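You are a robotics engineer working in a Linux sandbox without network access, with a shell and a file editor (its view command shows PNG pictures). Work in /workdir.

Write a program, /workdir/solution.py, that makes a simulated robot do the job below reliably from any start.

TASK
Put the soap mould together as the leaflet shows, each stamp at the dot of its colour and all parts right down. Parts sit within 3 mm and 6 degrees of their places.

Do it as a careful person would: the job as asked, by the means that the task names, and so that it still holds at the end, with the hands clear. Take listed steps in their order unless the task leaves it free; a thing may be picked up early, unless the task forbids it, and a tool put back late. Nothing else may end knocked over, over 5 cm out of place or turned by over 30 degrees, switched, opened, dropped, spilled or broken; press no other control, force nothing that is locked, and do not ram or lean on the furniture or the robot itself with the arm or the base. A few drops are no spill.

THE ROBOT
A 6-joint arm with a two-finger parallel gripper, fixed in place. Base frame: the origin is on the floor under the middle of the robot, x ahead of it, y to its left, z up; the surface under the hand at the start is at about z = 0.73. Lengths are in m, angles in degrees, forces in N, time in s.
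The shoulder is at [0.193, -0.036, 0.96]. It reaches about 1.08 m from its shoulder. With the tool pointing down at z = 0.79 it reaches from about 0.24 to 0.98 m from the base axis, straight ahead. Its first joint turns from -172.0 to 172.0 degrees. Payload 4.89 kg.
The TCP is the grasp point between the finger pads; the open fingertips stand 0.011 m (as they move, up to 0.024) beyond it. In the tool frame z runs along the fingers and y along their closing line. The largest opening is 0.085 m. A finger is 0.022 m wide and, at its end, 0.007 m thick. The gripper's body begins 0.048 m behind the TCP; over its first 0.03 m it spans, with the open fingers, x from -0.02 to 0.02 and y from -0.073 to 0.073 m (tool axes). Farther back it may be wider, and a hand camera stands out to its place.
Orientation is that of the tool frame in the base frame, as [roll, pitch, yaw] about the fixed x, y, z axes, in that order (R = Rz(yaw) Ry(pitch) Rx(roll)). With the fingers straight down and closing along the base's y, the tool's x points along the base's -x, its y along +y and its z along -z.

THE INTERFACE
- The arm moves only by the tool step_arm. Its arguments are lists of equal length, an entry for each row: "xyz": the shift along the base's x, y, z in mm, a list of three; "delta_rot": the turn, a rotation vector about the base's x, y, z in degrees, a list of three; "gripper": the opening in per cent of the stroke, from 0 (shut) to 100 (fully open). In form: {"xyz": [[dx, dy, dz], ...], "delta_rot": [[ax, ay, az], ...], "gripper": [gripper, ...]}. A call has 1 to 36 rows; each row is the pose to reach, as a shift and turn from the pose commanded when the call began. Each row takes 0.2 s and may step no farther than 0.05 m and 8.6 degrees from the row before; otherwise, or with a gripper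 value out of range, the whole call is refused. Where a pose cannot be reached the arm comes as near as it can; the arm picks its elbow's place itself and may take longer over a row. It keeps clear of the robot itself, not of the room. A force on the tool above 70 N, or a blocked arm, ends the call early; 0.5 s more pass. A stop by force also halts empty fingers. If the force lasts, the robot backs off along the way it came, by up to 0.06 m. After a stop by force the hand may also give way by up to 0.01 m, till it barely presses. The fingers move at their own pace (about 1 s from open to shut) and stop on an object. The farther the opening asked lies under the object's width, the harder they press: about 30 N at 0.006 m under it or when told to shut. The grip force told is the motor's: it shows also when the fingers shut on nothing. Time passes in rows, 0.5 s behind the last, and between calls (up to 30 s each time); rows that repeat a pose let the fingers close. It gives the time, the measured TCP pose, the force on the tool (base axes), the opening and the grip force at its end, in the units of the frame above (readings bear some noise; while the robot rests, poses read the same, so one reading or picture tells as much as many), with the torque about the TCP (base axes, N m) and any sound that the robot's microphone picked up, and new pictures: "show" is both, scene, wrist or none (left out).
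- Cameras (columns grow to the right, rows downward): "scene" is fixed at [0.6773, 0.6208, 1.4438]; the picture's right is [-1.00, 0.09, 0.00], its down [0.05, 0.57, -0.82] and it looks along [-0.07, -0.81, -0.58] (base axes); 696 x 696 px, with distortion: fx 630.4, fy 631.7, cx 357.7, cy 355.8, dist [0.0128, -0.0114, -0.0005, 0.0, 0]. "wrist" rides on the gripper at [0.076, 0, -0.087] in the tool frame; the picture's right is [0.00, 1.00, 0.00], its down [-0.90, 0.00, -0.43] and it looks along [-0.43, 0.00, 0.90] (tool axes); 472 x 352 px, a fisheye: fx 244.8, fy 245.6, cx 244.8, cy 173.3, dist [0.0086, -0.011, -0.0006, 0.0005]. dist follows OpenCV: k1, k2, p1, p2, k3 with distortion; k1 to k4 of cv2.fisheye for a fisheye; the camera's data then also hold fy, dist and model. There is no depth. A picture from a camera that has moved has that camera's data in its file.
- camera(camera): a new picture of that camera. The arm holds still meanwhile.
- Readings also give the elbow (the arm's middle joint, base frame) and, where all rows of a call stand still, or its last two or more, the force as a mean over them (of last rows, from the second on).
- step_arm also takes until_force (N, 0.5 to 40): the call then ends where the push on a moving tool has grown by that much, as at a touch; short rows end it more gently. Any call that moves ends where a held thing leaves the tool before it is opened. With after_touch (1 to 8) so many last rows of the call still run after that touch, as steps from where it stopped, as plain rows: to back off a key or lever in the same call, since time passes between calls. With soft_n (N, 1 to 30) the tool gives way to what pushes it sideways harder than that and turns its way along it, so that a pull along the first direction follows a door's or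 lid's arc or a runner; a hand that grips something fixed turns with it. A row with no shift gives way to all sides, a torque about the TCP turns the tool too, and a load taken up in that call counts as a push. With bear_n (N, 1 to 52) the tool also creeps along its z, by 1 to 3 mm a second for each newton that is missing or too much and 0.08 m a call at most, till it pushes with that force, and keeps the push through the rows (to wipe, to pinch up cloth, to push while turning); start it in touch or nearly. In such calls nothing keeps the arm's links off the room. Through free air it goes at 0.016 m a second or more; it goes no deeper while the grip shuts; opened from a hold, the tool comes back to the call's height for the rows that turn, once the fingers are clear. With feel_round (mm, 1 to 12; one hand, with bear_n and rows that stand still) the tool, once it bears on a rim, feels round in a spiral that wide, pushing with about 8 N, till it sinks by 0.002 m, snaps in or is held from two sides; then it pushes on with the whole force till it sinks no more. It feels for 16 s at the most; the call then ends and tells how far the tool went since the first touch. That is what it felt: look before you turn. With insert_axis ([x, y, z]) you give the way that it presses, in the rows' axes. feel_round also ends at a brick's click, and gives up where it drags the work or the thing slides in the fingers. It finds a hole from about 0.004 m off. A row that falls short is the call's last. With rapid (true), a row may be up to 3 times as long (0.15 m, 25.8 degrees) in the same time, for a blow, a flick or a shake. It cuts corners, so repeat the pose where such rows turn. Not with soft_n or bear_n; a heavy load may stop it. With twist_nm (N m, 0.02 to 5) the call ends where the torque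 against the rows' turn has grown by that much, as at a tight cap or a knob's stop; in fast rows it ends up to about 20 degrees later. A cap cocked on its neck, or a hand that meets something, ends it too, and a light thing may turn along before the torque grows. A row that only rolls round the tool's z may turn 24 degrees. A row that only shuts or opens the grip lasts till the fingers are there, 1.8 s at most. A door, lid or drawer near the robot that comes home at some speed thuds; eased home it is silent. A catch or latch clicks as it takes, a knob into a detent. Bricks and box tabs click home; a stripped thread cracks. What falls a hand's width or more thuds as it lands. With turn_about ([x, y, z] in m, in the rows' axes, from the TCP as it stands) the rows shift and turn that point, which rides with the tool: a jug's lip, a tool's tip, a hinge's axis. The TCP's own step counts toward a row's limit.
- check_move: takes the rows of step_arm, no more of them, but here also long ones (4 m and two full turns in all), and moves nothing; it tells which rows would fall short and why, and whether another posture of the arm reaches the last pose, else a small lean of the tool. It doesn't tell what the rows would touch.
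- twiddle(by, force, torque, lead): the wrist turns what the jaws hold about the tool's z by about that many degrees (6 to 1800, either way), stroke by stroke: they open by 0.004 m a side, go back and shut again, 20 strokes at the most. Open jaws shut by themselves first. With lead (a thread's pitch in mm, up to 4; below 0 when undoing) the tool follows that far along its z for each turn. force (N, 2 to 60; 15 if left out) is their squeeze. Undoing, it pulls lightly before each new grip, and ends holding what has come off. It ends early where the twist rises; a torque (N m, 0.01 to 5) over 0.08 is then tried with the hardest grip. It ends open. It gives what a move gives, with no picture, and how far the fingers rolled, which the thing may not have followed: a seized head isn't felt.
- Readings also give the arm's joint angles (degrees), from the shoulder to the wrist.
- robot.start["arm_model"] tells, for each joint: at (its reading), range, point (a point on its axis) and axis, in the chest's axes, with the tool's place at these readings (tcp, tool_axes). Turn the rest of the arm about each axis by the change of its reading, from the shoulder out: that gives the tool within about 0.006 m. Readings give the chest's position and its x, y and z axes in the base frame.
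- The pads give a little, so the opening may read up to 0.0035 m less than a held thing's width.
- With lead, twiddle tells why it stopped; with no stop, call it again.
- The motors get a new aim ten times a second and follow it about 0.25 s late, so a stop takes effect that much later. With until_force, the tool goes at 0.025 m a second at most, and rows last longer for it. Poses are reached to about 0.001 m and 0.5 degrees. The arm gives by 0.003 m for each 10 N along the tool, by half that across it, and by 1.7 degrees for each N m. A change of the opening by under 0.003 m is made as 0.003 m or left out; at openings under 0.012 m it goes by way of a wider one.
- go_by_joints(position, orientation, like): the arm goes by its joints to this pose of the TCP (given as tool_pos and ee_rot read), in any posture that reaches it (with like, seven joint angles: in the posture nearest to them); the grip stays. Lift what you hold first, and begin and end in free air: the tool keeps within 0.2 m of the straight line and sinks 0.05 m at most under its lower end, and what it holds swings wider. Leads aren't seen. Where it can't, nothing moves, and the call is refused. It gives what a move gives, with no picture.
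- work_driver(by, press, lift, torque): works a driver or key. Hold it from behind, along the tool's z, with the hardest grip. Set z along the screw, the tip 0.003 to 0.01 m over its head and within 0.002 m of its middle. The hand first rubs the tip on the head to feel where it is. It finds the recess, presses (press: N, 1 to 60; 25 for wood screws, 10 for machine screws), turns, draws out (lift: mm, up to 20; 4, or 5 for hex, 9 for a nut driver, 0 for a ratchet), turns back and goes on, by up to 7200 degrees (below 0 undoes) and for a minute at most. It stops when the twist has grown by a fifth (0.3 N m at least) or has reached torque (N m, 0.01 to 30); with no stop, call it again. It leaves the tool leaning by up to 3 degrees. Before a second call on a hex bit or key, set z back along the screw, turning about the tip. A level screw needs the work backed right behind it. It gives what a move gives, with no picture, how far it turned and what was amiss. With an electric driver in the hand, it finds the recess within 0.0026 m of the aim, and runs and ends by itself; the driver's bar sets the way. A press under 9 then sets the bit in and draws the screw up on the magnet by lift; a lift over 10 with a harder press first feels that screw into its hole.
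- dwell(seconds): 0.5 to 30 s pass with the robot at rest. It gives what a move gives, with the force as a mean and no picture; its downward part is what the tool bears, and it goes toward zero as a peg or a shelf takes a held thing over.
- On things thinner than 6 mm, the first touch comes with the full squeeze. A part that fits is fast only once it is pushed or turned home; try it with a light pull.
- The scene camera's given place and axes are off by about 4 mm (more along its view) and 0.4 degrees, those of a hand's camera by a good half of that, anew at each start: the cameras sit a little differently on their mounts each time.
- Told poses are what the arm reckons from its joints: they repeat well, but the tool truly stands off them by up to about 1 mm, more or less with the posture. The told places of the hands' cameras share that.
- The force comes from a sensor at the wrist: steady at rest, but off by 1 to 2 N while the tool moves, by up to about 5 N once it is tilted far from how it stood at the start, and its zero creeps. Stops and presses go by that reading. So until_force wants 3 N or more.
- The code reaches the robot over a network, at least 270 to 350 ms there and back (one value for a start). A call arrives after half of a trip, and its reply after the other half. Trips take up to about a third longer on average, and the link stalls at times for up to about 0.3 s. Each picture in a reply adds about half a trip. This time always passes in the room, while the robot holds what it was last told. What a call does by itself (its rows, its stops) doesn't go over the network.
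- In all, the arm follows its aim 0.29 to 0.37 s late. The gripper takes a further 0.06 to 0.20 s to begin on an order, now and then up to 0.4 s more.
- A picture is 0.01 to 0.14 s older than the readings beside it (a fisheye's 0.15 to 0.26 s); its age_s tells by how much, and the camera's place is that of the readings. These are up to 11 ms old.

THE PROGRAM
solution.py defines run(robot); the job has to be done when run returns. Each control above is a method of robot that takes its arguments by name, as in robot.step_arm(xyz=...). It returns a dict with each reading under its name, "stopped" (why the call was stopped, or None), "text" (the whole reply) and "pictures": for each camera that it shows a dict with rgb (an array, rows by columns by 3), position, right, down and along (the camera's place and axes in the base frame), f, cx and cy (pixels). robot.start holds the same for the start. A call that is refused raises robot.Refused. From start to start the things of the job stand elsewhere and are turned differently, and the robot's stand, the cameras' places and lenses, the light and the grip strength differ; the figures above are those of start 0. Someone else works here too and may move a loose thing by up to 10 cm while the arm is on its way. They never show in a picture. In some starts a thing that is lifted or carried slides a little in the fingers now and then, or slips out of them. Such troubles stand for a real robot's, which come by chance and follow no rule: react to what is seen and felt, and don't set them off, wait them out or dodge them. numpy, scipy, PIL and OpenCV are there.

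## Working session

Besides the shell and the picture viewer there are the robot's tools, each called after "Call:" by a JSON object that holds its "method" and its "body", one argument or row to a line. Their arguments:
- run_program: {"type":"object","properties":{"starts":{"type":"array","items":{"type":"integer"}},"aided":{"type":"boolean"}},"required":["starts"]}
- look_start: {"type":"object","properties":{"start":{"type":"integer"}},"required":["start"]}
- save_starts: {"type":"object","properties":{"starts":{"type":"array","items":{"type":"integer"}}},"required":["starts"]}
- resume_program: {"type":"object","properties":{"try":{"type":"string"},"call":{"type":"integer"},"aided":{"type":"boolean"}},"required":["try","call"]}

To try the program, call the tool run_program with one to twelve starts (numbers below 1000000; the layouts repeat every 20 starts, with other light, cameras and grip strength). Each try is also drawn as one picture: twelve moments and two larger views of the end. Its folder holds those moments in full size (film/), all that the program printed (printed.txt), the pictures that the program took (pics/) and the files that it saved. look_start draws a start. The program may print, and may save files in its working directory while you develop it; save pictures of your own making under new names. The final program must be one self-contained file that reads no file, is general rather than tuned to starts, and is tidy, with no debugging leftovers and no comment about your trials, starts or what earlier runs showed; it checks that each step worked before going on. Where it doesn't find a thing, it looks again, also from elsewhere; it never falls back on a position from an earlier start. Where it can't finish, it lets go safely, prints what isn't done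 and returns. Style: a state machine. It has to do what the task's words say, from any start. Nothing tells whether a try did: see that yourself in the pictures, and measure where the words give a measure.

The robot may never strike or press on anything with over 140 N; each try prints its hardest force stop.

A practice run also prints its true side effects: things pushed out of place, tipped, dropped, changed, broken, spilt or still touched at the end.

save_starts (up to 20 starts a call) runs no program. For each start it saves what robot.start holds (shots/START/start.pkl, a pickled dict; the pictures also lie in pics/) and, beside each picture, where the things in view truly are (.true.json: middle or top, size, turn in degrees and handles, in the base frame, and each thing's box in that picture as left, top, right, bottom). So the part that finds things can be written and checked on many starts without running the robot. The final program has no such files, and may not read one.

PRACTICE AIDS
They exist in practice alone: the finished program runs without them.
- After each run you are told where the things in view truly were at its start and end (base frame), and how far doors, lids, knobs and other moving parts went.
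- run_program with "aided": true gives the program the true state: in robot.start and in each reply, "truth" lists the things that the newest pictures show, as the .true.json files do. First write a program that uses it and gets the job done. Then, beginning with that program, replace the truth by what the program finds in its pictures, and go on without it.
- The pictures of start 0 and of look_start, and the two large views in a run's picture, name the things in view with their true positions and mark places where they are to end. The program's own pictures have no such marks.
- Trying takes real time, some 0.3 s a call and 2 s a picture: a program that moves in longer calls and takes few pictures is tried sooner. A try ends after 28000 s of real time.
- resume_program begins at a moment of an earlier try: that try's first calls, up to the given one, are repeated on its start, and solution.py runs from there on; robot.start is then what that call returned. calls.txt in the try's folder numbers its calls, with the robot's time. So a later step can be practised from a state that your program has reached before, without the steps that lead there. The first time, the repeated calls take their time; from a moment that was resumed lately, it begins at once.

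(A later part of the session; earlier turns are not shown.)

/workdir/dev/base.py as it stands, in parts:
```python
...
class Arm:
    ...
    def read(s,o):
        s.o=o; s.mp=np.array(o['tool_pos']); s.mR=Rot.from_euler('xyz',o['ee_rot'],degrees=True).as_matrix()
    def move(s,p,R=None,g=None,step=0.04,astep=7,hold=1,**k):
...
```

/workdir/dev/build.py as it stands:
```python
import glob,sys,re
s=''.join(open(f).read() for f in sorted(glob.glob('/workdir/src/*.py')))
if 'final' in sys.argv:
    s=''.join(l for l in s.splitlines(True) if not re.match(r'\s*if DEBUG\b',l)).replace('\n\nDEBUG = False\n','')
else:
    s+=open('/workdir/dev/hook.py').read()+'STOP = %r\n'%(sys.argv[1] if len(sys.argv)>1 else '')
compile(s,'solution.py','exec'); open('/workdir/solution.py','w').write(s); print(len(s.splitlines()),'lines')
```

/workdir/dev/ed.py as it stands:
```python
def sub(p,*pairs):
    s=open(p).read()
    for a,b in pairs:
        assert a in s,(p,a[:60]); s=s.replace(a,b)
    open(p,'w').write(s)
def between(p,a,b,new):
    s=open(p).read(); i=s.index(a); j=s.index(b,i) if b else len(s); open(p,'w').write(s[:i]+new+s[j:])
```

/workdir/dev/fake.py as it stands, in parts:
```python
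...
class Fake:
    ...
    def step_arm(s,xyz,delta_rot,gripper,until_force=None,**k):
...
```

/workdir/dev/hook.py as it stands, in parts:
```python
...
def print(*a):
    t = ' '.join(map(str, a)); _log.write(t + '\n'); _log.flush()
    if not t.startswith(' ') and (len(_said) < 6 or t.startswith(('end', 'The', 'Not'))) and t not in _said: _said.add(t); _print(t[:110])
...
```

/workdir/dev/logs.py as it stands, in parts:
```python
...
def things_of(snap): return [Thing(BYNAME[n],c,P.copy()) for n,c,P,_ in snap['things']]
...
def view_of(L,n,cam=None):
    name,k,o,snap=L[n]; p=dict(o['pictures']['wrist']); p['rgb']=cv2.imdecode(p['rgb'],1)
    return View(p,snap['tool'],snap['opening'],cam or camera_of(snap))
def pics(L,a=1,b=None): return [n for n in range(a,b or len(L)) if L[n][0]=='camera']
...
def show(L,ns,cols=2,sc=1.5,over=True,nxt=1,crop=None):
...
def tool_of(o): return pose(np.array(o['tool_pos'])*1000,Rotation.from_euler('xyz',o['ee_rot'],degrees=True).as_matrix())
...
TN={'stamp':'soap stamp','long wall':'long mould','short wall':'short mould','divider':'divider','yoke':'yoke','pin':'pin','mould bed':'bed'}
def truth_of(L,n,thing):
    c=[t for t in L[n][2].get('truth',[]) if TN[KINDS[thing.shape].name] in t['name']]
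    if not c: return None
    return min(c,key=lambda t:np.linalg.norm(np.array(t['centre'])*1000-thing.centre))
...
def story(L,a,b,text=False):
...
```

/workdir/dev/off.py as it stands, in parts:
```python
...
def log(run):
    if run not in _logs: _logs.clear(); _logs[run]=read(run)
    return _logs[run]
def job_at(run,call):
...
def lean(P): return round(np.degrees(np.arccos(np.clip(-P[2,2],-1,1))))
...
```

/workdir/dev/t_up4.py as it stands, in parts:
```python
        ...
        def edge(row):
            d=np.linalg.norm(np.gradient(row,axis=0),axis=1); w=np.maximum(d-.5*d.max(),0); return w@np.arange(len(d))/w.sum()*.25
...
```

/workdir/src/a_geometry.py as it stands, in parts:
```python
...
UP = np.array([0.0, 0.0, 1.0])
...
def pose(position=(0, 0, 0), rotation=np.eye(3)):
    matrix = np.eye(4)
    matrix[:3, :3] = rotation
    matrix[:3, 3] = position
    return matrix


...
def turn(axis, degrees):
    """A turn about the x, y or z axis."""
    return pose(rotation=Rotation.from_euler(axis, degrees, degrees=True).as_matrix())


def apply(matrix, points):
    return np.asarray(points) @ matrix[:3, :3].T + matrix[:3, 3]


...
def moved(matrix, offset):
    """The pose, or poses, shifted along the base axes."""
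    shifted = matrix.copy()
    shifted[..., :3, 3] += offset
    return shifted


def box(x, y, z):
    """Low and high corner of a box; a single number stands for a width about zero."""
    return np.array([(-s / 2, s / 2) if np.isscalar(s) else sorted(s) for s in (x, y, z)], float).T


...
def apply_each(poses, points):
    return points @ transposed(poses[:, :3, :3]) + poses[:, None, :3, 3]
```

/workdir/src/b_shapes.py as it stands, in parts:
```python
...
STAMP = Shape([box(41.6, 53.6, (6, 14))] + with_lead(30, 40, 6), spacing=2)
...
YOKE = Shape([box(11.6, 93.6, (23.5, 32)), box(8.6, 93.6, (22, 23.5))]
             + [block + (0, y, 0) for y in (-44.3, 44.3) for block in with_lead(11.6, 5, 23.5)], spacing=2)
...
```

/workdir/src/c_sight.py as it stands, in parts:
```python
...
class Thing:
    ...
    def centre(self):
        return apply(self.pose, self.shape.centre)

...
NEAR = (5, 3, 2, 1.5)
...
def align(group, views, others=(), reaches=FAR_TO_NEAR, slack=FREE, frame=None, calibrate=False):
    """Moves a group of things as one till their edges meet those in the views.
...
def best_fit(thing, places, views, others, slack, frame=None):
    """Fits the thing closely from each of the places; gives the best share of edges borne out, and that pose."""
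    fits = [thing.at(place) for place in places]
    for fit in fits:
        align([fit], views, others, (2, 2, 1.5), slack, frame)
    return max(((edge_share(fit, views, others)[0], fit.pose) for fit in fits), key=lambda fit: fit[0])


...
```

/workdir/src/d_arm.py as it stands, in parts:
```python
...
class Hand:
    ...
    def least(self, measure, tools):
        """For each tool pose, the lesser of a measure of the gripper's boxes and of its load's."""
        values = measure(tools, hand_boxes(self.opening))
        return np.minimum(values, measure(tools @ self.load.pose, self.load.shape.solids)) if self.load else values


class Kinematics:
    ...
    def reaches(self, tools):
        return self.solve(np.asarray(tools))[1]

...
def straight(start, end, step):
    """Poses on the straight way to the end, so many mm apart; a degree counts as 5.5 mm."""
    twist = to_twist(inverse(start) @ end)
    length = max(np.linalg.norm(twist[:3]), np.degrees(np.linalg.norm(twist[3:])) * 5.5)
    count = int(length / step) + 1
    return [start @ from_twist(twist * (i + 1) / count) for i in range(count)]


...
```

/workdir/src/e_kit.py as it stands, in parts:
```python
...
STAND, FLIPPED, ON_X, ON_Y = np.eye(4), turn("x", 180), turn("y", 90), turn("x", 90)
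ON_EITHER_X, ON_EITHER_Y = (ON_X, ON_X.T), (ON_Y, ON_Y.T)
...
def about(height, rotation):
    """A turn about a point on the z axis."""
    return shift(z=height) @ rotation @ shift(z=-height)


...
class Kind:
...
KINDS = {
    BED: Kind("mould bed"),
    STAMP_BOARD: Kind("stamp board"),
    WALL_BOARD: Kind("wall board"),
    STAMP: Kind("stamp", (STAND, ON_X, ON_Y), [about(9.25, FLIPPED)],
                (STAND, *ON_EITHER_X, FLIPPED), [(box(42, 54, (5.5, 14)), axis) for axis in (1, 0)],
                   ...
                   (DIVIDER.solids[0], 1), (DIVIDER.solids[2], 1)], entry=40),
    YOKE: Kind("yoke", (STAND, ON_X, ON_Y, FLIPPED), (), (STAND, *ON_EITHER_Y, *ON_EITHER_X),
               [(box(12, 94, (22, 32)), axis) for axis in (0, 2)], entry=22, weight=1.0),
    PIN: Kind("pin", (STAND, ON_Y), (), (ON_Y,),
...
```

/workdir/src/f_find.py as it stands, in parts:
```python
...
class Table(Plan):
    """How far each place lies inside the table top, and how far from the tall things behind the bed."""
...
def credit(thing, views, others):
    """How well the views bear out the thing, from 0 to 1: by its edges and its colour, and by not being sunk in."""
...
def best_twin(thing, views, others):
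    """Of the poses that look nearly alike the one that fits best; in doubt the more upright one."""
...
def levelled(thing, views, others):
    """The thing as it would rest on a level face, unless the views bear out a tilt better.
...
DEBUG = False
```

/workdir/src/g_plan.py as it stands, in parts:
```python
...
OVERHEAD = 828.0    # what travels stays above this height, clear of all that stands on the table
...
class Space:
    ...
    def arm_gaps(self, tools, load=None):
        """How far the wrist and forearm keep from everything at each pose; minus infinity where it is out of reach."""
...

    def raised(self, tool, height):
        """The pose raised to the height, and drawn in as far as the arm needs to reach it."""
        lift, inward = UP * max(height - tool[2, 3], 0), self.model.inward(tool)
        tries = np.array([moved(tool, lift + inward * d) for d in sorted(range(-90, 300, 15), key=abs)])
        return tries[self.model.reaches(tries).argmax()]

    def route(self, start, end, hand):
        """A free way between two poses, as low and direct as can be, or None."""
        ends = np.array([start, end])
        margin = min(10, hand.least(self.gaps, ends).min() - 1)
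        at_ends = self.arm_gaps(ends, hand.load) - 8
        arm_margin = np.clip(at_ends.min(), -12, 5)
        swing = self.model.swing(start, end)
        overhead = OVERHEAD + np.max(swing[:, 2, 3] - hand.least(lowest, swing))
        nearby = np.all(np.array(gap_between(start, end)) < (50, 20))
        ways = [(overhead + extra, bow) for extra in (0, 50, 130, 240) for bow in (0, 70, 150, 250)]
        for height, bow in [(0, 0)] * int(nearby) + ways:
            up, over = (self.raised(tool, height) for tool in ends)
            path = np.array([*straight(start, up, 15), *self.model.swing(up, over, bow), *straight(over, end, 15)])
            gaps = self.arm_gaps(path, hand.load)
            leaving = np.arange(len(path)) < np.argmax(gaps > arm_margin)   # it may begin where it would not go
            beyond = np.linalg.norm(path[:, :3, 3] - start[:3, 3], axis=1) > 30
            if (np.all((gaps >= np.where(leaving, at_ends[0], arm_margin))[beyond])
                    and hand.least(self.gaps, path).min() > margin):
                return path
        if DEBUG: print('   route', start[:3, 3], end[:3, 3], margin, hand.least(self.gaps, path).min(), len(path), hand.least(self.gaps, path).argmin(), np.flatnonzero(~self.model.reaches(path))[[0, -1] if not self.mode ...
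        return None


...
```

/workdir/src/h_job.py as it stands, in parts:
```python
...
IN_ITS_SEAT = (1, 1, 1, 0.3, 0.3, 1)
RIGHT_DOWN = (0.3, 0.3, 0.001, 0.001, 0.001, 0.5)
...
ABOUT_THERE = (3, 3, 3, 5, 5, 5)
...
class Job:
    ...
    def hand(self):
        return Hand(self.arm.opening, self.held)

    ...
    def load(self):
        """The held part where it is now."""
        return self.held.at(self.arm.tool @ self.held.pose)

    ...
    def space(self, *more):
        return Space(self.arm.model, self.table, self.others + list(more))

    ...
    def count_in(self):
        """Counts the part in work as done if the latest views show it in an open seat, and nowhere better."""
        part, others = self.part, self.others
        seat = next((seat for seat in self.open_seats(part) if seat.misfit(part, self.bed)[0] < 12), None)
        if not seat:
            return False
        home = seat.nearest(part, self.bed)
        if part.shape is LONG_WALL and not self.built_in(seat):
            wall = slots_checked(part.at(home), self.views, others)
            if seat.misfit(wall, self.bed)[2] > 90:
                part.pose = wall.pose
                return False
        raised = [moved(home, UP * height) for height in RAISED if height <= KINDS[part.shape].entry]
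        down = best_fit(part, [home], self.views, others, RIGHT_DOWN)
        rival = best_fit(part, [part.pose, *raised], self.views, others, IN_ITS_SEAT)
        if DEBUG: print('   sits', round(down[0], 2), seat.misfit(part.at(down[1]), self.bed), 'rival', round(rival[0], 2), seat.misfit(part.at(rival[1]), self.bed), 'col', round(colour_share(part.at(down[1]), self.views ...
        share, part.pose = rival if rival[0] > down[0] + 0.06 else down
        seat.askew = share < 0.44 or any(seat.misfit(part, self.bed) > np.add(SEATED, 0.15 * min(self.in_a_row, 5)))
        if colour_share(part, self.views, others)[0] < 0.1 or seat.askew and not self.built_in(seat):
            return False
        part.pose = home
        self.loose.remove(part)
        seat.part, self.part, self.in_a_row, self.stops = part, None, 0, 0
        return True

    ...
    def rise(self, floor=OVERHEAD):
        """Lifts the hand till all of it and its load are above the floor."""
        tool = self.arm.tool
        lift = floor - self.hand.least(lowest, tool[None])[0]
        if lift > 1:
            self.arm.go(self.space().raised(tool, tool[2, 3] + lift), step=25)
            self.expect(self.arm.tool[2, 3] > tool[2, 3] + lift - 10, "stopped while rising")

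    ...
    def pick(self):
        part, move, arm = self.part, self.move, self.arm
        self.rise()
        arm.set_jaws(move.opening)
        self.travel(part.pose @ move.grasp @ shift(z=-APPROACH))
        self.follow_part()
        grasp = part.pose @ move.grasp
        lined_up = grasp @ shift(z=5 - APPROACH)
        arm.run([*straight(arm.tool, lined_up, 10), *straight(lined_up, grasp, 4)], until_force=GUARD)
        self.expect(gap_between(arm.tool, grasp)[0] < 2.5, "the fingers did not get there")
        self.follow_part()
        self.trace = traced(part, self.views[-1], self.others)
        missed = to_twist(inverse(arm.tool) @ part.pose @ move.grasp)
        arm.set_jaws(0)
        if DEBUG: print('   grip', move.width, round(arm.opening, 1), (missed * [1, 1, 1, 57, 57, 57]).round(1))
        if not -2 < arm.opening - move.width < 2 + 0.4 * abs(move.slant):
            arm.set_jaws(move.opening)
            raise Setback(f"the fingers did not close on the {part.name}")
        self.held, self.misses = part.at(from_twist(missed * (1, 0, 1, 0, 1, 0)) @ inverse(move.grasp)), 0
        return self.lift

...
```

```bash
cd /workdir && cat dev/judge.py; python3 - <<'EOF'
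exec(open('/workdir/dev/off.py').read())
L=log('021_start82'); story(L,643,649); story(L,673,702); 
show(L,[677,682,686,688,690,696,698,700],4,1.5)
import shutil; shutil.copy('/workdir/dev/a.png','/workdir/dev/b.png')
EOF
```

```text
"""judge.py RUN...: last truth of the parts, in the bed's frame (aided runs only)"""
exec(open('/workdir/dev/logs.py').read())
import sys
for run in sys.argv[1:]:
    L=read(run); ns=[n for n in pics(L) if L[n][2].get('truth')]
    best=max(ns[-8:],key=lambda n:(len(L[n][2]['truth']),n)); T=L[best][2]['truth']
    bed=[t for t in T if t['name'].endswith('bed')][0]; B=shift(*np.array(bed['centre'])*1000)@turn('z',bed['yaw'])
    out=[]
    for t in T:
        if t is bed: continue
        p=apply(inverse(B),np.array(t['centre'])*1000)
        if abs(p[0])<170 and abs(p[1])<80: out.append(f"{t['name'].split()[0][:4]}({p[0]:.0f},{p[1]:.0f},{t['centre'][2]*1000:.0f}|{(t['yaw']-bed['yaw']+180)%360-180:.0f},{t['tilt']})")
    print(run,len(out),' '.join(out))
643 pick 2 [0. 0. 0.]  -> [ 0.4  0.  -0. ] F [-0.7, -0.5, 1.6] op 12.0 
644 lift 4 [ 0. -0. 18.] {'until_force': 20} -> [-0.1  0.5 17.8] F [0.3, -0.3, -1.0] op 12.0 
645 lift 4 [ 0.  0. 79.]  -> [-0.4 -0.2 79.1] F [0.0, -0.3, -0.7] op 12.0 
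646 carr pic est [ 764.7 -260.3  844.1] tilt 0.1 yaw 117 | true-est [ 0.3  0.3 -1.1] tilt 1 yaw -63.0
647 carr 10 [-193.3  -36.8   -5.8]  -> [-193.1  -36.9   -4.9] F [0.3, -0.5, 0.4] op 0.0 stopped in row 10: the he
648 carr 2 [0. 0. 0.]  -> [ 0.  -0.1 -0.3] F [0.0, -0.5, 0.5] op 18.1 
673 surv pic est [ 600.3 -293.4  788.1] tilt 15.5 yaw -123 | true-est [3.7 6.4 9.9] tilt 90 yaw 137.0
674 insp 5 [40.1 -7.1 -3.3]  -> [40.7 -6.5 -3.6] F [0.2, -0.3, 0.2] op 85.3 
675 insp pic est [ 600.3 -293.4  788.1] tilt 15.5 yaw -123 | true-est [3.7 6.4 9.9] tilt 90 yaw 137.0
676 insp 15 [  0.  -11.8  -0.7]  -> [ -0.5 -12.1  -0.9] F [0.0, -0.3, 0.6] op 85.3 
677 insp pic est [ 599.3 -294.8  787.1] tilt 13.7 yaw -123 | true-est [ 4.7  7.8 10.9] tilt 90 yaw 137.0
678 pick 2 [0. 0. 0.]  -> [-0.1  0.1  0. ] F [0.0, -0.3, 0.4] op 18.3 
679 pick 11 [-54.8  -4.9 -31.1]  -> [-54.4  -5.3 -30.9] F [0.3, -0.6, 0.3] op 18.3 
680 pick pic est [ 599.1 -294.   788.2] tilt 12.6 yaw -122 | true-est [4.9 7.  9.8] tilt 90 yaw 137.0
681 pick 11 [  5.8  10.5 -42.6] {'until_force': 5.0} -> [  6.1  11.  -42.8] F [0.3, -0.6, 0.8] op 18.3 
682 pick pic est [ 599.2 -293.9  788.4] tilt 12.4 yaw -123 | true-est [4.8 6.9 9.6] tilt 90 yaw 137.0
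683 pick 2 [0. 0. 0.]  -> [ 0.1 -0.1  0.4] F [-0.6, -1.6, 1.7] op 10.4 
684 lift 4 [ 0.  0. 18.] {'until_force': 20} -> [-0.1  0.3 17.7] F [0.4, -0.9, -1.1] op 10.4 
685 lift 2 [ 0.   0.  38.5]  -> [-0.2  0.3 38.3] F [0.7, -0.7, -0.8] op 10.4 
686 carr pic est [ 598.7 -293.4  844.8] tilt 12.3 yaw -123 | true-est [ 4.3  6.4 10.2] tilt 95 yaw 58.0
687 carr 3 [-25.2   3.6  -5.8]  -> [-24.7   3.4  -5.1] F [0.7, -0.7, -0.7] op 10.4 
688 line pic est [ 570.4 -296.5  838.7] tilt 0.5 yaw -133 | true-est [7.6 7.5 8.3] tilt 83 yaw -127.0
689 line 5 [ -0.1   1.  -21.5] {'until_force': 5.0} -> [  0.    0.9 -21.5] F [-0.2, -0.6, -0.3] op 10.4 
690 line pic est [ 570.1 -295.6  817. ] tilt 0.2 yaw -133 | true-est [6.9 7.6 8. ] tilt 83 yaw -130.0
691 line 2 [ 0.   0.1 -5.5] {'until_force': 5.0} -> [-0.1  0.2 -5.6] F [0.1, -0.5, -0.4] op 10.4 
692 inse 2 [ 0.1 -0.1 -0.5]  -> [ 0.7 -0.3 -0.6] F [-0.1, -0.6, -0.5] op 10.4 
693 inse 30 [  0.   -0.  -29.1] {'until_force': 5.0} -> [ -0.6  -0.3 -22.2] F [0.1, -0.4, -0.5] op 9.9 stopped in row 26: the fo
694 inse 2 [0. 0. 0.]  -> [ 0.1 -0.1  0.3] F [-0.1, -0.3, 0.7] op 18.1 
695 inse 4 [-0.3  0.2 45. ]  -> [-0.3  0.9 45.1] F [0.0, -0.3, -0.2] op 18.3 
696 veri pic est [ 569.9 -296.   788.7] tilt 0.2 yaw -133 | true-est [8.1 8.  9.3] tilt 90 yaw 47.0
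697 veri 2 [0. 0. 0.]  -> [ 0.2  0.1 -0.3] F [0.0, -0.5, -0.3] op 84.8 
698 veri 3 [ 29.7 -14.2  29.2]  -> [ 30.1 -14.7  29. ] F [-0.1, -0.3, 0.2] op 84.8 
699 veri pic est [ 569.9 -296.   788.7] tilt 0.2 yaw -133 | true-est [8.1 8.  9.3] tilt 90 yaw 47.0
700 veri 15 [-16.6  13.1   7.8]  -> [-16.6  13.4   8.4] F [0.2, -0.4, 0.2] op 84.8 Traceback (most recent call last):
  File "<stdin>", line 3, in <module>
  File "<string>", line 36, in show
  File "<string>", line 15, in view_of
KeyError: 'wrist'
```

```bash
cd /workdir && python3 - <<'EOF'
exec(open('/workdir/dev/off.py').read())
L=log('021_start86'); story(L,153,166,True); print(pics(L,153,170))
for n in pics(L,153,190):
    print(n,[(t['centre'],t['tilt']) for t in L[n][2]['truth'] if 'pink' in t['name']])
EOF
```

```text
153 insp pic est [ 310.7 -483.1  743.8] tilt 21.0 yaw -146 | true-est [0.3 0.1 0.2] tilt 21 yaw 33.0
154 pick 1 [ 0.  0. 12.]  -> [-0.   0.  12.4] F [-0.5, 0.7, -0.6] op 85.2 
155 pick 2 [0. 0. 0.]  -> [ 0.   0.  -0.2] F [-0.4, 0.8, -0.5] op 70.0  mean force: [-0.43, 0.78, -0.55]
156 pick 35 [-57.8  20.1 -12.2]  -> [-57.   20.3 -11.8] F [-0.2, -1.1, -0.3] op 70.0 
157 pick 3 [ -0.8  -0.2 -41.1] {'until_force': 6.0} -> [ -1.1  -0.7 -41.6] F [-0.2, -0.9, -0.4] op 70.0 
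158 pick pic est [ 310.8 -483.1  743.9] tilt 20.7 yaw -146 | true-est [0.2 0.1 0.1] tilt 21 yaw 33.0
159 pick 12 [ 12.6 -10.1 -41.4] {'until_force': 5.0} -> [ 12.3 -10.1 -40.8] F [-0.4, -1.1, -0.2] op 70.0 
160 pick pic est [ 311.6 -484.2  744.1] tilt 21.7 yaw -146 | true-est [-0.6  1.2 -0.1] tilt 21 yaw 33.0
161 pick 2 [0. 0. 0.]  -> [-0.5 -0.1 -0.6] F [-0.6, -0.8, -0.1] op 54.0  mean force: [-0.41, -0.69, -0.13]
162 lift 4 [ 0.  0. 18.] {'until_force': 20} -> [ 0.1  0.2 18.1] F [-0.4, -0.8, -1.5] op 54.0 
163 lift 4 [-0.   0.  80.5]  -> [-0.1  0.1 80.7] F [-0.4, -0.9, -1.7] op 36.0 stopped in row 4: the held thing left the tool; the commanded pose is now the measured one
164 lift 2 [0. 0. 0.]  -> [0.  0.  0.2] F [-0.3, -0.5, -1.3] op 60.4  mean force: [-0.19, -0.48, -1.22] heard: thud, thud
[153, 158, 160, 167, 169]
153 [([0.311, -0.483, 0.744], 21)]
158 [([0.311, -0.483, 0.744], 21)]
160 [([0.311, -0.483, 0.744], 21)]
167 [([-0.157, -0.863, 0.007], 0)]
169 [([-0.157, -0.863, 0.007], 0)]
171 [([-0.157, -0.863, 0.007], 0)]
173 [([-0.157, -0.863, 0.007], 0)]
175 [([-0.157, -0.863, 0.007], 0)]
177 [([-0.157, -0.863, 0.007], 0)]
179 [([-0.157, -0.863, 0.007], 0)]
181 [([-0.157, -0.863, 0.007], 0)]
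183 [([-0.157, -0.863, 0.007], 0)]
185 [([-0.157, -0.863, 0.007], 0)]
187 [([-0.157, -0.863, 0.007], 0)]
189 [([-0.157, -0.863, 0.007], 0)]
```

```bash
cd /workdir && cat > dev/t_land.py <<'EOF'
import sys
exec(open('/workdir/dev/off.py').read())
for run in sorted(r for r in os.listdir('runs') if r[:3] in sys.argv[1].split(',') and os.path.exists(f'runs/{r}/log0.pkl') and 'slipped' in open(f'runs/{r}/log.txt').read()):
    L=log(run)
    for n in range(1,len(L)-3):
        name,k,o,s=L[n]
        if name=='step_arm' and 'left the tool' in (o['stopped'] or '') and s['held'] is not None:
            p=next(t for t,r in zip(things_of(s),s['things']) if r[3]); T=tool_of(o); p.pose=T@s['held']
            prev=[t for t in L[pics(L,1,n)[-1]][2]['truth']]
            later=[t for m in pics(L,n,min(n+26,len(L)-1)) for t in L[m][2]['truth'] if TN[KINDS[p.shape].name] in t['name'] and (p.shape is not STAMP or p.colour in t['name'])]
            oth=[t.centre for t,r in zip(things_of(s),s['things']) if not r[3] and t.shape is p.shape]
            later=[t for t in later if all(np.linalg.norm(np.array(t['centre'])*1000-c)>8 for c in oth)]
            if not later: print(run,n,p.name,'?'); continue
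            d=np.array(later[-1]['centre'])*1000-p.centre
            print(run[-2:],n,p.name.ljust(12),s['state'][:4],'w',round(s['move'][1]),'row',o['stopped'].split(':')[0][15:],len(k['xyz']),np.round(k['xyz'][-1]),'z',round(p.centre[2]),'lean',lean(T),'land',d.round(),'tool',(np.r_[d[:2],0]@T[:3,:3]).round()[:2],'tilt',later[-1]['tilt'])
EOF
python3 dev/t_land.py 016,020,021
```

```text
51 115 green stamp  lift w 54 row 3 3 [-0.  0. 68.] z 836 lean 0 land [  0.   0. -87.] tool [0. 0.] tilt 0
53 44 purple stamp lift w 42 row 4 4 [ 0. -0. 18.] z 758 lean 10 land [  0.  -2. -18.] tool [-2.  1.] tilt 8
55 483 short wall   lift w 65 row 4 4 [ 0. -0. 80.] z 835 lean 30 land [ -0.   8. -99.] tool [-7.  3.] tilt 90
59 107 green stamp  carr w 42 row 5 5 [  0.  -0. -65.] z 757 lean 0 land [ -1.  -1. -20.] tool [0. 1.] tilt 0
59 692 yoke         lift w 12 row 3 3 [ 0. -0. 69.] z 845 lean 0 land [-10.  -9. -97.] tool [  0. -14.] tilt 90
69 83 purple stamp carr w 42 row 10 10 [155. 251. -13.] z 832 lean 0 land [-55. -14. -95.] tool [  5. -56.] tilt 0
69 167 green stamp  carr w 54 row 15 22 [297. 103. -12.] z 835 lean 0 land [-41. -18. -76.] tool [45. -5.] tilt 0
52 496 short wall   lift w 65 row 4 4 [-0. -0. 80.] z 841 lean 16 land [   4.   -7. -105.] tool [-1.  8.] tilt 90
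64 82 green stamp  line w 54 row 5 5 [ -1.   0. -21.] z 768 lean 0 land [ -8.  -8. -10.] tool [11. -0.] tilt 11
64 122 green stamp  lift w 54 row 3 3 [ 0.  0. 63.] z 838 lean 12 land [-25. -23. -77.] tool [34.  1.] tilt 4
64 196 yellow stamp carr w 54 row 18 23 [222. 107. -12.] z 835 lean 0 land [-76. -23. -80.] tool [79.  8.] tilt 145
74 146 pink stamp   lift w 54 row 4 4 [ 0.  0. 18.] z 761 lean 33 land [ -1.   1. -18.] tool [-1. -1.] tilt 29
74 228 long wall    lift w 16 row 4 4 [ 0.  0. 79.] z 858 lean 7 land [  35.    7. -112.] tool [-1. 35.] tilt 94
76 222 long wall    carr w 16 row 5 15 [-268. -340.  -14.] z 858 lean 32 land [ 30.  67. -94.] tool [-57. -27.] tilt 0
82 47 green stamp  carr w 54 row 10 11 [331.  94. -12.] z 835 lean 0 land [-55. -30. -76.] tool [-61. -16.] tilt 0
82 647 yoke         carr w 12 row 10 10 [-193.  -37.   -6.] z 839 lean 0 land [ 32.  11. -41.] tool [-16.  30.] tilt 90
83 81 purple stamp carr w 42 row 12 14 [343. 237. -12.] z 835 lean 1 land [-37. -51. -76.] tool [-15. -62.] tilt 0
85 48 green stamp  carr w 42 row 11 11 [320.  27. -13.] z 829 lean 0 land [-58. -30. -70.] tool [ 18. -63.] tilt 0
86 48 green stamp  carr w 42 row 21 21 [282. 102. -11.] z 824 lean 0 land [ -6. -12. -65.] tool [ -6. -12.] tilt 0
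86 163 pink stamp   lift w 54 row 4 4 [-0.  0. 81.] z 842 lean 21 land [-468. -380. -835.] tool [-598.   71.] tilt 0
93 52 purple stamp line w 42 row 2 2 [ 0.  1. -6.] z 762 lean 1 land [-1.  1. -8.] tool [1. 0.] tilt 0
93 586 divider      carr w 4 row 6 7 [141. 147.  -6.] z 855 lean 0 land [ -98.    2. -112.] tool [ 69. -70.] tilt 65
93 656 divider      lift w 4 row 3 3 [ 0. -0. 51.] z 857 lean 0 land [  1.   2. -87.] tool [1. 2.] tilt 4
93 730 divider      carr w 65 row 17 26 [ 54. 172. -23.] z 843 lean 9 land [ 23. -14. -97.] tool [-27.  -3.] tilt 76
93 770 divider      lift w 65 row 4 4 [-0.  0. 80.] z 845 lean 21 land [  -7.    9. -113.] tool [ 9. -7.] tilt 90
```

```bash
cd /workdir && python3 - <<'EOF'
exec(open('/workdir/dev/off.py').read())
L=log('021_start82')
show(L,[675,677,682,688,696,699,701,703,705],3,1.4)
EOF
```

```text
(no output)
```

View /workdir/dev/a.png

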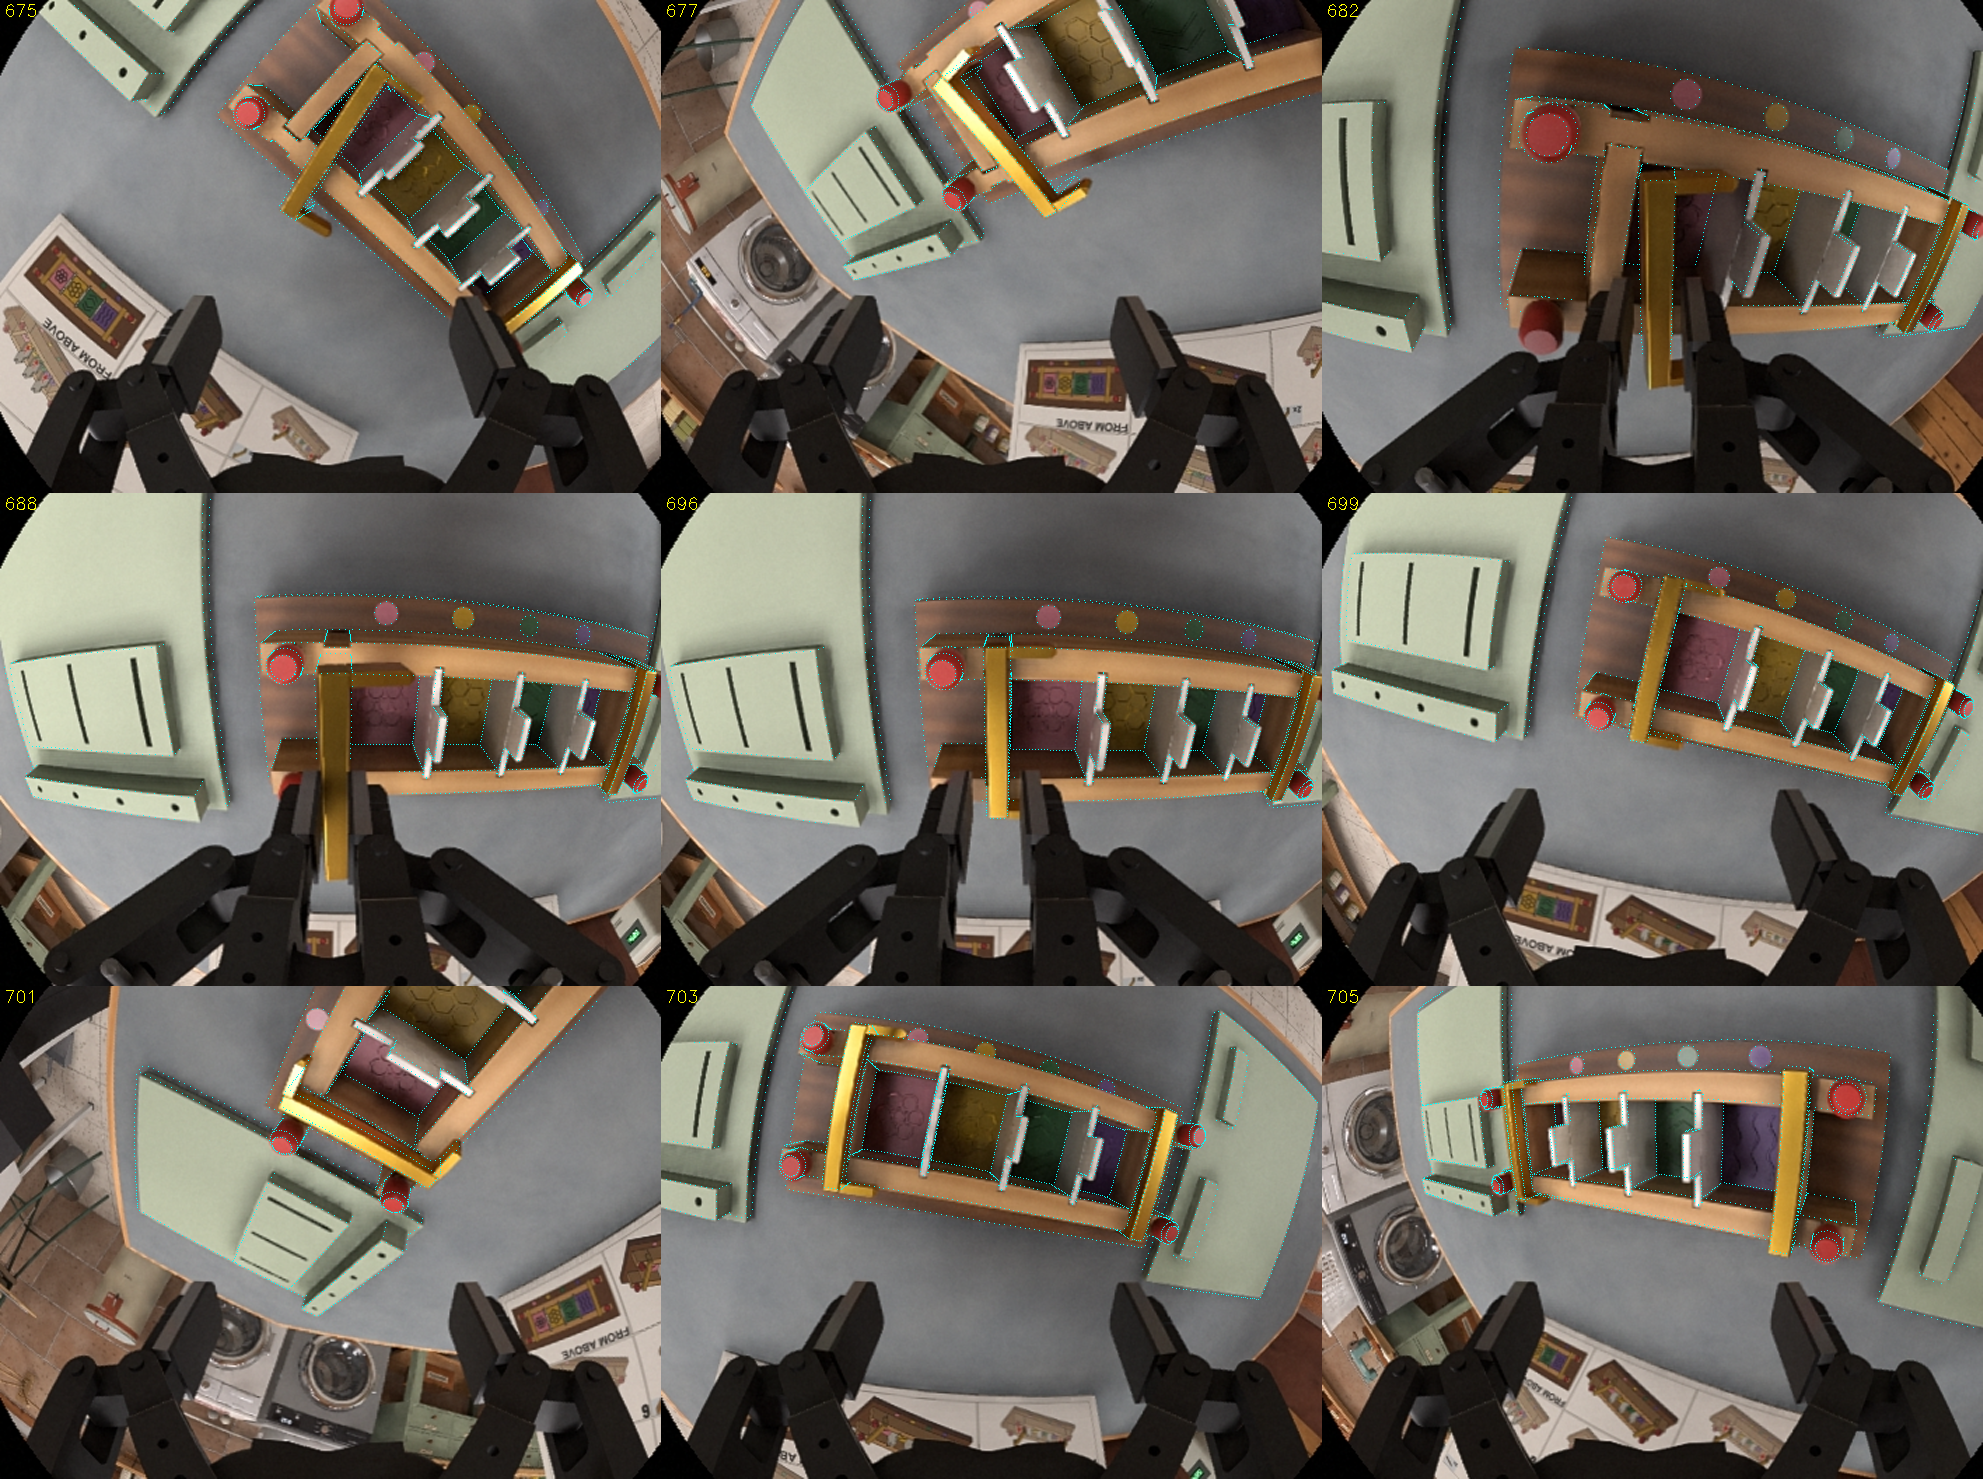

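```bash
cd /workdir; sed -n 158,166p runs/021_start86/calls.txt; cat > dev/exp3.py <<'EOF'
import numpy as np
G, H = 0, 80.5
def run(robot):
    def step(rows, **k):
        o = robot.step_arm(xyz=rows, delta_rot=[[0, 0, 0]] * len(rows), gripper=[G / .85] * len(rows), **k)
        print(round(o['clock'], 2), round(o['opening'] * 1000, 1), o['gripper_force'], (o['stopped'] or '')[:45], [l for l in o['text'].splitlines() if 'heard' in l], [(t['centre'], t['tilt']) for t in o.get('truth', []) if 'pink' in t['name']])
    step([[0, 0, 0]] * 2)
    step([[0, 0, 4.5 * i] for i in (1, 2, 3, 4)], until_force=20)
    step([[0, 0, H / 4 * i] for i in (1, 2, 3, 4)], show='wrist')
    step([[0, 0, 0]] * 2, show='wrist')
EOF
cp dev/exp3.py solution.py
```

```text
158 347.4 s camera
159 350.9 s step_arm
160 351.2 s camera
161 353.2 s step_arm
162 354.9 s step_arm
163 356.5 s step_arm
164 358.6 s step_arm
165 360.3 s step_arm
166 363.4 s step_arm
```

Call:
{"method": "resume_program", "body": {
  "try": "021_start86",
  "call": 160,
  "aided": true
}}

```text
start 86: the program ran to its end; ended at 358 s after 4 calls; force stops 0; side effects: none; picture: runs/022_start86/film.png
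truly, at the start (base frame, m): soap mould bed middle [0.721, -0.321, 0.741], turned -140.0 degrees; purple soap stamp middle [0.436, -0.623, 0.746], turned 80.0 degrees; green soap stamp middle [0.457, -0.408, 0.749], turned -45.0 degrees; yellow soap stamp middle [0.508, -0.458, 0.749], turned -45.0 degrees; pink soap stamp middle [0.311, -0.483, 0.744], turned 33.0 degrees; long mould wall middle [1.05, 0.01, 0.745], turned 116.0 degrees; short mould wall middle [1.005, -0.264, 0.736], turned 16.0 degrees; brass yoke middle [0.922, -0.205, 0.752], turned -45.0 degrees; long mould wall middle [0.957, -0.07, 0.764], turned -51.0 degrees; short mould wall middle [0.906, -0.142, 0.762], turned 22.0 degrees; brass yoke middle [0.895, -0.366, 0.746], turned 126.0 degrees; white divider middle [0.58, -0.502, 0.77], turned -135.0 degrees; white divider middle [0.534, -0.548, 0.77], turned -135.0 degrees; white divider middle [0.488, -0.594, 0.77], turned -135.0 degrees; red locking pin middle [0.648, -0.547, 0.777], turned -135.0 degrees; red locking pin middle [0.61, -0.585, 0.777], turned -135.0 degrees
truly, at the end (base frame, m): soap mould bed middle [0.721, -0.321, 0.741], turned -140.0 degrees; purple soap stamp middle [0.436, -0.623, 0.746], turned 80.0 degrees; green soap stamp middle [0.74, -0.306, 0.754], turned 40.0 degrees; yellow soap stamp middle [0.702, -0.336, 0.754], turned 40.0 degrees; pink soap stamp middle [0.302, -0.457, 0.737], turned -9.0 degrees; long mould wall middle [1.05, 0.01, 0.745], turned 116.0 degrees; short mould wall middle [1.005, -0.264, 0.736], turned 16.0 degrees; brass yoke middle [0.922, -0.205, 0.752], turned -45.0 degrees; long mould wall middle [0.957, -0.07, 0.764], turned -51.0 degrees; short mould wall middle [0.906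, -0.142, 0.762], turned 22.0 degrees; brass yoke middle [0.895, -0.366, 0.746], turned 126.0 degrees; white divider middle [0.58, -0.502, 0.77], turned -135.0 degrees; white divider middle [0.534, -0.548, 0.77], turned -135.0 degrees; white divider middle [0.488, -0.594, 0.77], turned -135.0 degrees; red locking pin middle [0.648, -0.547, 0.777], turned -135.0 degrees; red locking pin middle [0.61, -0.585, 0.777], turned -135.0 degrees
353.1 54.0 23.6  [] [([0.31, -0.483, 0.744], 21)]
354.8 54.0 24.2  [] [([0.31, -0.482, 0.762], 20)]
356.4 37.6 1.4 stopped in row 4: the held thing left the too [] [([0.302, -0.456, 0.737], 1)]
357.8 0.0 17.7  [] [([0.302, -0.457, 0.737], 0)]
```

```bash
cd /workdir && python3 - <<'EOF'
exec(open('/workdir/dev/off.py').read())
L=log('021_start86')
print([(t['centre'],t['tilt']) for n in (162,163,164,165,166) for t in L[n][2].get('truth',[]) if 'pink' in t['name']])
print([L[n][2]['clock'] for n in (162,163,164,165)], [l for n in (163,164,165) for l in L[n][2]['text'].splitlines() if 'heard' in l])
EOF
python3 dev/build.py
```

```text
[([0.31, -0.483, 0.762], 20), ([0.272, -0.451, 0.736], 45), ([-0.157, -0.863, 0.007], 0), ([-0.157, -0.863, 0.007], 0), ([-0.157, -0.863, 0.007], 0)]
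[354.9, 356.5, 358.6, 360.3] ['heard: thud, thud']
2298 lines
```

```bash
cd /workdir; cat > dev/t_edge.py <<'EOF'
import sys
exec(open('/workdir/dev/off.py').read())
dev=[]
for run in sorted(r for r in os.listdir('runs') if r[:3] in sys.argv[1].split(',') and os.path.exists(f'runs/{r}/table.pkl')):
    L=log(run); tb=Table.__new__(Table); tb.__dict__=pickle.load(open(f'runs/{run}/table.pkl','rb')); out=[]
    for n in range(1,len(L)-1):
        name,k,o,s=L[n]
        if name=='step_arm' and s['held'] is not None and s['state']=='carry' and 'until_force' not in k:
            p=next(t for t,r in zip(things_of(s),s['things']) if r[3]); T=s['tool']
            rows=np.array([T]+[pose(T[:3,3]+d,Rotation.from_rotvec(r,degrees=True).as_matrix()@T[:3,:3]) for d,r in zip(k['xyz'],k['delta_rot'])])
            c=apply_each(rows@s['held'],p.shape.centre[None])[:,0]; i=tb.read(tb.inside,c)
            if i.min()<85: out.append(f"{KINDS[p.shape].name[:5]}{n}:{i[0]:.0f}/{i.min():.0f}/{i[-1]:.0f}")
    print(run[-2:],'bed',round(float(tb.read(tb.inside,things_of(L[-1][3])[0].centre))),*out)
    dev+=[round(float(l.split()[2])-float(l.split()[1]),1) for l in open(f'runs/{run}/log.txt') if l.startswith('   grip')]
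print(np.unique(dev,return_counts=True))
EOF
python3 dev/t_edge.py 020,021; cat src/a_geometry.py | sed -n 20,97p
```

```text
52 bed 245 stamp155:24/24/241 stamp189:36/36/90 yoke712:82/82/222
64 bed 234 stamp47:54/54/228 stamp271:186/84/84 stamp327:84/84/232 long 395:78/78/228
67 bed 210 stamp48:54/54/210 stamp145:36/36/210
70 bed 214 stamp81:25/25/211 stamp150:36/36/90 short426:84/84/217 yoke583:167/78/78 yoke584:78/72/90
72 bed 239 stamp146:24/24/241 stamp204:36/36/96 yoke686:80/80/222
74 bed 204 stamp188:60/60/204 long 309:138/78/78 long 330:78/78/220 short521:84/84/204
76 bed 218 stamp80:54/54/222
78 bed 228 stamp48:54/54/228 long 251:102/72/72 long 275:72/72/192 short461:166/84/84 short484:84/84/228
79 bed 216 stamp116:72/72/217 stamp181:44/44/78 stamp205:78/78/219 yoke615:191/78/78 yoke643:78/78/78 yoke670:78/78/216
80 bed 222 stamp112:60/60/221 stamp146:46/46/222 short392:67/67/216 yoke521:78/78/216
81 bed 216 stamp48:24/24/222
82 bed 233 stamp47:60/60/229 stamp210:36/36/84 stamp234:84/84/234
83 bed 222 stamp155:60/60/222 stamp188:30/30/222 short490:90/54/90
85 bed 222 stamp48:18/18/222 stamp122:54/54/223 short415:90/78/78 short439:78/78/222 short470:163/78/78 short494:78/78/228
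86 bed 204 stamp48:84/84/207
88 bed 223 stamp48:54/54/233 stamp149:24/24/222
89 bed 216 stamp113:80/80/216 stamp145:84/84/222 yoke551:172/72/72 yoke574:72/72/72 yoke597:72/72/222
93 bed 245 stamp131:25/25/240 stamp163:66/66/240
97 bed 241 stamp85:78/78/240 stamp151:84/84/229 short461:87/36/84 short484:84/84/232
(array([-54. ,  -1.6,  -0.3,  -0.2,  -0.1,   0. ,   0.1,   0.2,   0.3,   0.4,   0.5,   1.9]), array([  1,   1,   2,  29,  42, 196,  70,   7,   5,   2,   3,   1]))
from scipy.spatial.transform import Rotation

UP = np.array([0.0, 0.0, 1.0])
inverse = np.linalg.inv


# ---------------------------------------------------------------- poses

def pose(position=(0, 0, 0), rotation=np.eye(3)):
    matrix = np.eye(4)
    matrix[:3, :3] = rotation
    matrix[:3, 3] = position
    return matrix


def shift(x=0.0, y=0.0, z=0.0):
    return pose((x, y, z))


def turn(axis, degrees):
    """A turn about the x, y or z axis."""
    return pose(rotation=Rotation.from_euler(axis, degrees, degrees=True).as_matrix())


def apply(matrix, points):
    return np.asarray(points) @ matrix[:3, :3].T + matrix[:3, 3]


def from_twist(twist):
    """The pose of a shift and a rotation vector."""
    return pose(twist[:3], cv2.Rodrigues(np.array(twist[3:], float))[0])


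def to_twist(matrix):
    return np.r_[matrix[:3, 3], Rotation.from_matrix(matrix[:3, :3]).as_rotvec()]


def gap_between(first, second):
    """The distance and the angle in degrees from one pose to another."""
    cosine = (np.sum(first[:3, :3] * second[:3, :3]) - 1) / 2
    return (np.linalg.norm(first[:3, 3] - second[:3, 3]),
            np.degrees(np.arccos(np.clip(cosine, -1, 1))))


def heading(matrix):
    return np.degrees(np.arctan2(matrix[1, 0], matrix[0, 0]))


def unit(vectors):
    return vectors / (np.linalg.norm(vectors, axis=-1, keepdims=True) + 1e-12)


def moved(matrix, offset):
    """The pose, or poses, shifted along the base axes."""
    shifted = matrix.copy()
    shifted[..., :3, 3] += offset
    return shifted


def box(x, y, z):
    """Low and high corner of a box; a single number stands for a width about zero."""
    return np.array([(-s / 2, s / 2) if np.isscalar(s) else sorted(s) for s in (x, y, z)], float).T


def corners(bounds):
    """The corners of a box or of several."""
    ends = np.array(list(itertools.product((0, 1), repeat=3)))
    return bounds[..., ends, [0, 1, 2]].reshape(-1, 3)


def transposed(matrices):
    return matrices.swapaxes(-1, -2)


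def apply_each(poses, points):
    return points @ transposed(poses[:, :3, :3]) + poses[:, None, :3, 3]
```

```bash
cd /workdir && cat > /tmp/e8.py <<'EOF'
exec(open('/workdir/dev/ed.py').read())
between('/workdir/src/g_plan.py','    def raised(','    def route(','''    def raised(self, tool, height, hand):
        """The pose raised to the height, and drawn in as far as the arm needs to reach it."""
        lift, inward = UP * max(height - tool[2, 3], 0), self.model.inward(tool)
        tries = np.array([moved(tool, lift + inward * d) for d in sorted(range(-90, 300, 15), key=abs)])
        top = tries[self.model.reaches(tries).argmax()]
        return self.inland(tool, top, hand) if hand.load and lift[2] > 20 else top

    def inland(self, tool, top, hand):
        """The top of a rise, shifted so that the load goes up at a slant, away from the table's edge."""
        ways = np.array([turn("z", bearing)[:3, 0] * share * min(top[2, 3] - tool[2, 3], 90)
                         for bearing in range(0, 360, 20) for share in (0.5, 1, 1.5)])
        centre = apply(top, hand.load.centre)
        here, *there = self.table.read(self.table.inside, np.vstack([centre, centre + ways])).clip(max=150)
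        gains = there - here - 0.3 * np.linalg.norm(ways, axis=1)
        margin = min(10, hand.least(self.gaps, tool[None])[0] - 1)
        for way in ways[np.argsort(-gains)[:np.sum(gains > 5)]]:
            path = np.array(straight(tool, moved(top, way), 8))
            if hand.least(self.gaps, path).min() > margin and self.arm_gaps(path, hand.load).min() > 10:
                return path[-1]
        return top

''')
sub('/workdir/src/g_plan.py',("self.raised(tool, height) for","self.raised(tool, height, hand) for"))
sub('/workdir/src/h_job.py',("raised(tool, tool[2, 3] + lift), step","raised(tool, tool[2, 3] + lift, self.hand), step"),
("""        down = best_fit(part, [home], self.views, others, RIGHT_DOWN)
        rival = best_fit(part, [part.pose, *raised], self.views, others, IN_ITS_SEAT)
""","""        tipped = [home @ twin for twin in KINDS[part.shape].twins if part.colour != "wood"]
        down = best_fit(part, [home], self.views, others, RIGHT_DOWN)
        rival = best_fit(part, [part.pose, *raised, *tipped], self.views, others, IN_ITS_SEAT)
"""),
("if not -2 < arm.opening - move.width < 2 + 0.4","if not -1.2 < arm.opening - move.width < 1.6 + 0.4"))
sub('/workdir/src/e_kit.py',("""    YOKE: Kind("yoke", (STAND, ON_X, ON_Y, FLIPPED), (), (STAND, *ON_EITHER_Y, *ON_EITHER_X),
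               [(box(12, 94, (22, 32)), axis) for axis in (0, 2)], entry=22, weight=1.0),""",
"""    YOKE: Kind("yoke", (STAND, ON_X, ON_Y, FLIPPED), [about(27, turn("y", angle)) for angle in (90, 180, 270)],
               (STAND, *ON_EITHER_Y, *ON_EITHER_X), [(box(12, 94, (22, 32)), axis) for axis in (0, 2)],
               entry=22, weight=1.0),"""),("about(9.25, FLIPPED)","about(10, FLIPPED)"))
EOF
python3 /tmp/e8.py && python3 dev/build.py && grep -h -B4 -A6 "grip [0-9.]* " runs/02[01]*/log.txt | awk '/grip/ && ($3-$2>1){print}' ; grep -l "grip 10.0 11.9\|grip 12.0 13.9\|grip 16.0 17.9\|grip 45.0 46.9\|grip 65.0 66.9" runs/02*/log.txt; cat > dev/t_inl.py <<'EOF'
import sys
exec(open('/workdir/dev/off.py').read())
for run in ('021_start81','021_start85','021_start86','021_start89','020_start74'):
    L=log(run); out=[]
    for n in range(2,len(L)-1):
        name,k,o,s=L[n]
        if name=='step_arm' and s['held'] is not None and s['state']=='lift' and 'until_force' in k:
            job=job_at(run,n); tool=job.arm.tool; lift=OVERHEAD-job.hand.least(lowest,tool[None])[0]; t0=time.time()
            top=job.space().raised(tool,tool[2,3]+lift,job.hand); f=lambda T:job.table.read(job.table.inside,apply(T,job.held.centre))
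            if f(tool)<145: out.append(f"{job.part.name[-9:]}:{f(tool):.0f}->{f(top):.0f}({np.linalg.norm((top-tool)[:2,3]):.0f},{time.time()-t0:.1f}s)")
    print(run,*out)
run='021_start82'; L=log(run)
job=job_at(run,673); p=job.part; V=[view_of(L,n,job.camera) for n in (675,677)]
align([p],V,job.others,(8,6,*NEAR),ABOUT_THERE); q=best_twin(levelled(p,V,job.others),V,job.others); print(credit(p,V,job.others),credit(q,V,job.others),q.centre,q.pose[2,:3],truth_of(L,677,q))
job=job_at(run,695); job.views=[view_of(L,n,job.camera) for n in (696,699,701)]; DEBUG=True; print(job.count_in(),job.part and job.part.pose[2,:3])
EOF
python3 dev/t_inl.py
```

```text
2315 lines
   grip 24.0 25.9 [ 0.1  0.4  0.1 -0.2 -0.1  0.1]
021_start81 ink stamp:24->121(120,0.0s) een stamp:96->162(69,0.0s) long wall:90->156(81,0.0s) hort wall:143->143(0,0.0s) yoke:86->165(80,0.0s)
021_start85 een stamp:18->138(120,0.0s) ink stamp:54->156(101,0.0s) low stamp:114->150(40,0.0s) hort wall:90->163(80,0.0s) hort wall:78->151(80,0.0s) hort wall:78->151(81,0.0s) yoke:114->150(40,0.0s)
021_start86 een stamp:84->150(68,0.0s) ink stamp:30->150(121,0.0s)
021_start89 ple stamp:138->138(0,0.0s) een stamp:80->151(68,0.0s) ink stamp:84->156(69,0.0s) long wall:144->144(0,0.0s) hort wall:144->144(0,0.0s) yoke:90->126(40,0.1s) yoke:72->150(80,0.0s) yoke:72->153(81,0.0s)Traceback (most recent call last):
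  File "/workdir/dev/t_inl.py", line 10, in <module>
    if f(tool)<145: out.append(f"{job.part.name[-9:]}:{f(tool):.0f}->{f(top):.0f}({np.linalg.norm((top-tool)[:2,3]):.0f},{time.time()-t0:.1f}s)")
       ~^^^^^^
  File "/workdir/dev/t_inl.py", line 9, in <lambda>
    top=job.space().raised(tool,tool[2,3]+lift,job.hand); f=lambda T:job.table.read(job.table.inside,apply(T,job.held.centre))
                                                                                                             ^^^^^^^^^^^^^^^
AttributeError: 'NoneType' object has no attribute 'centre'
```

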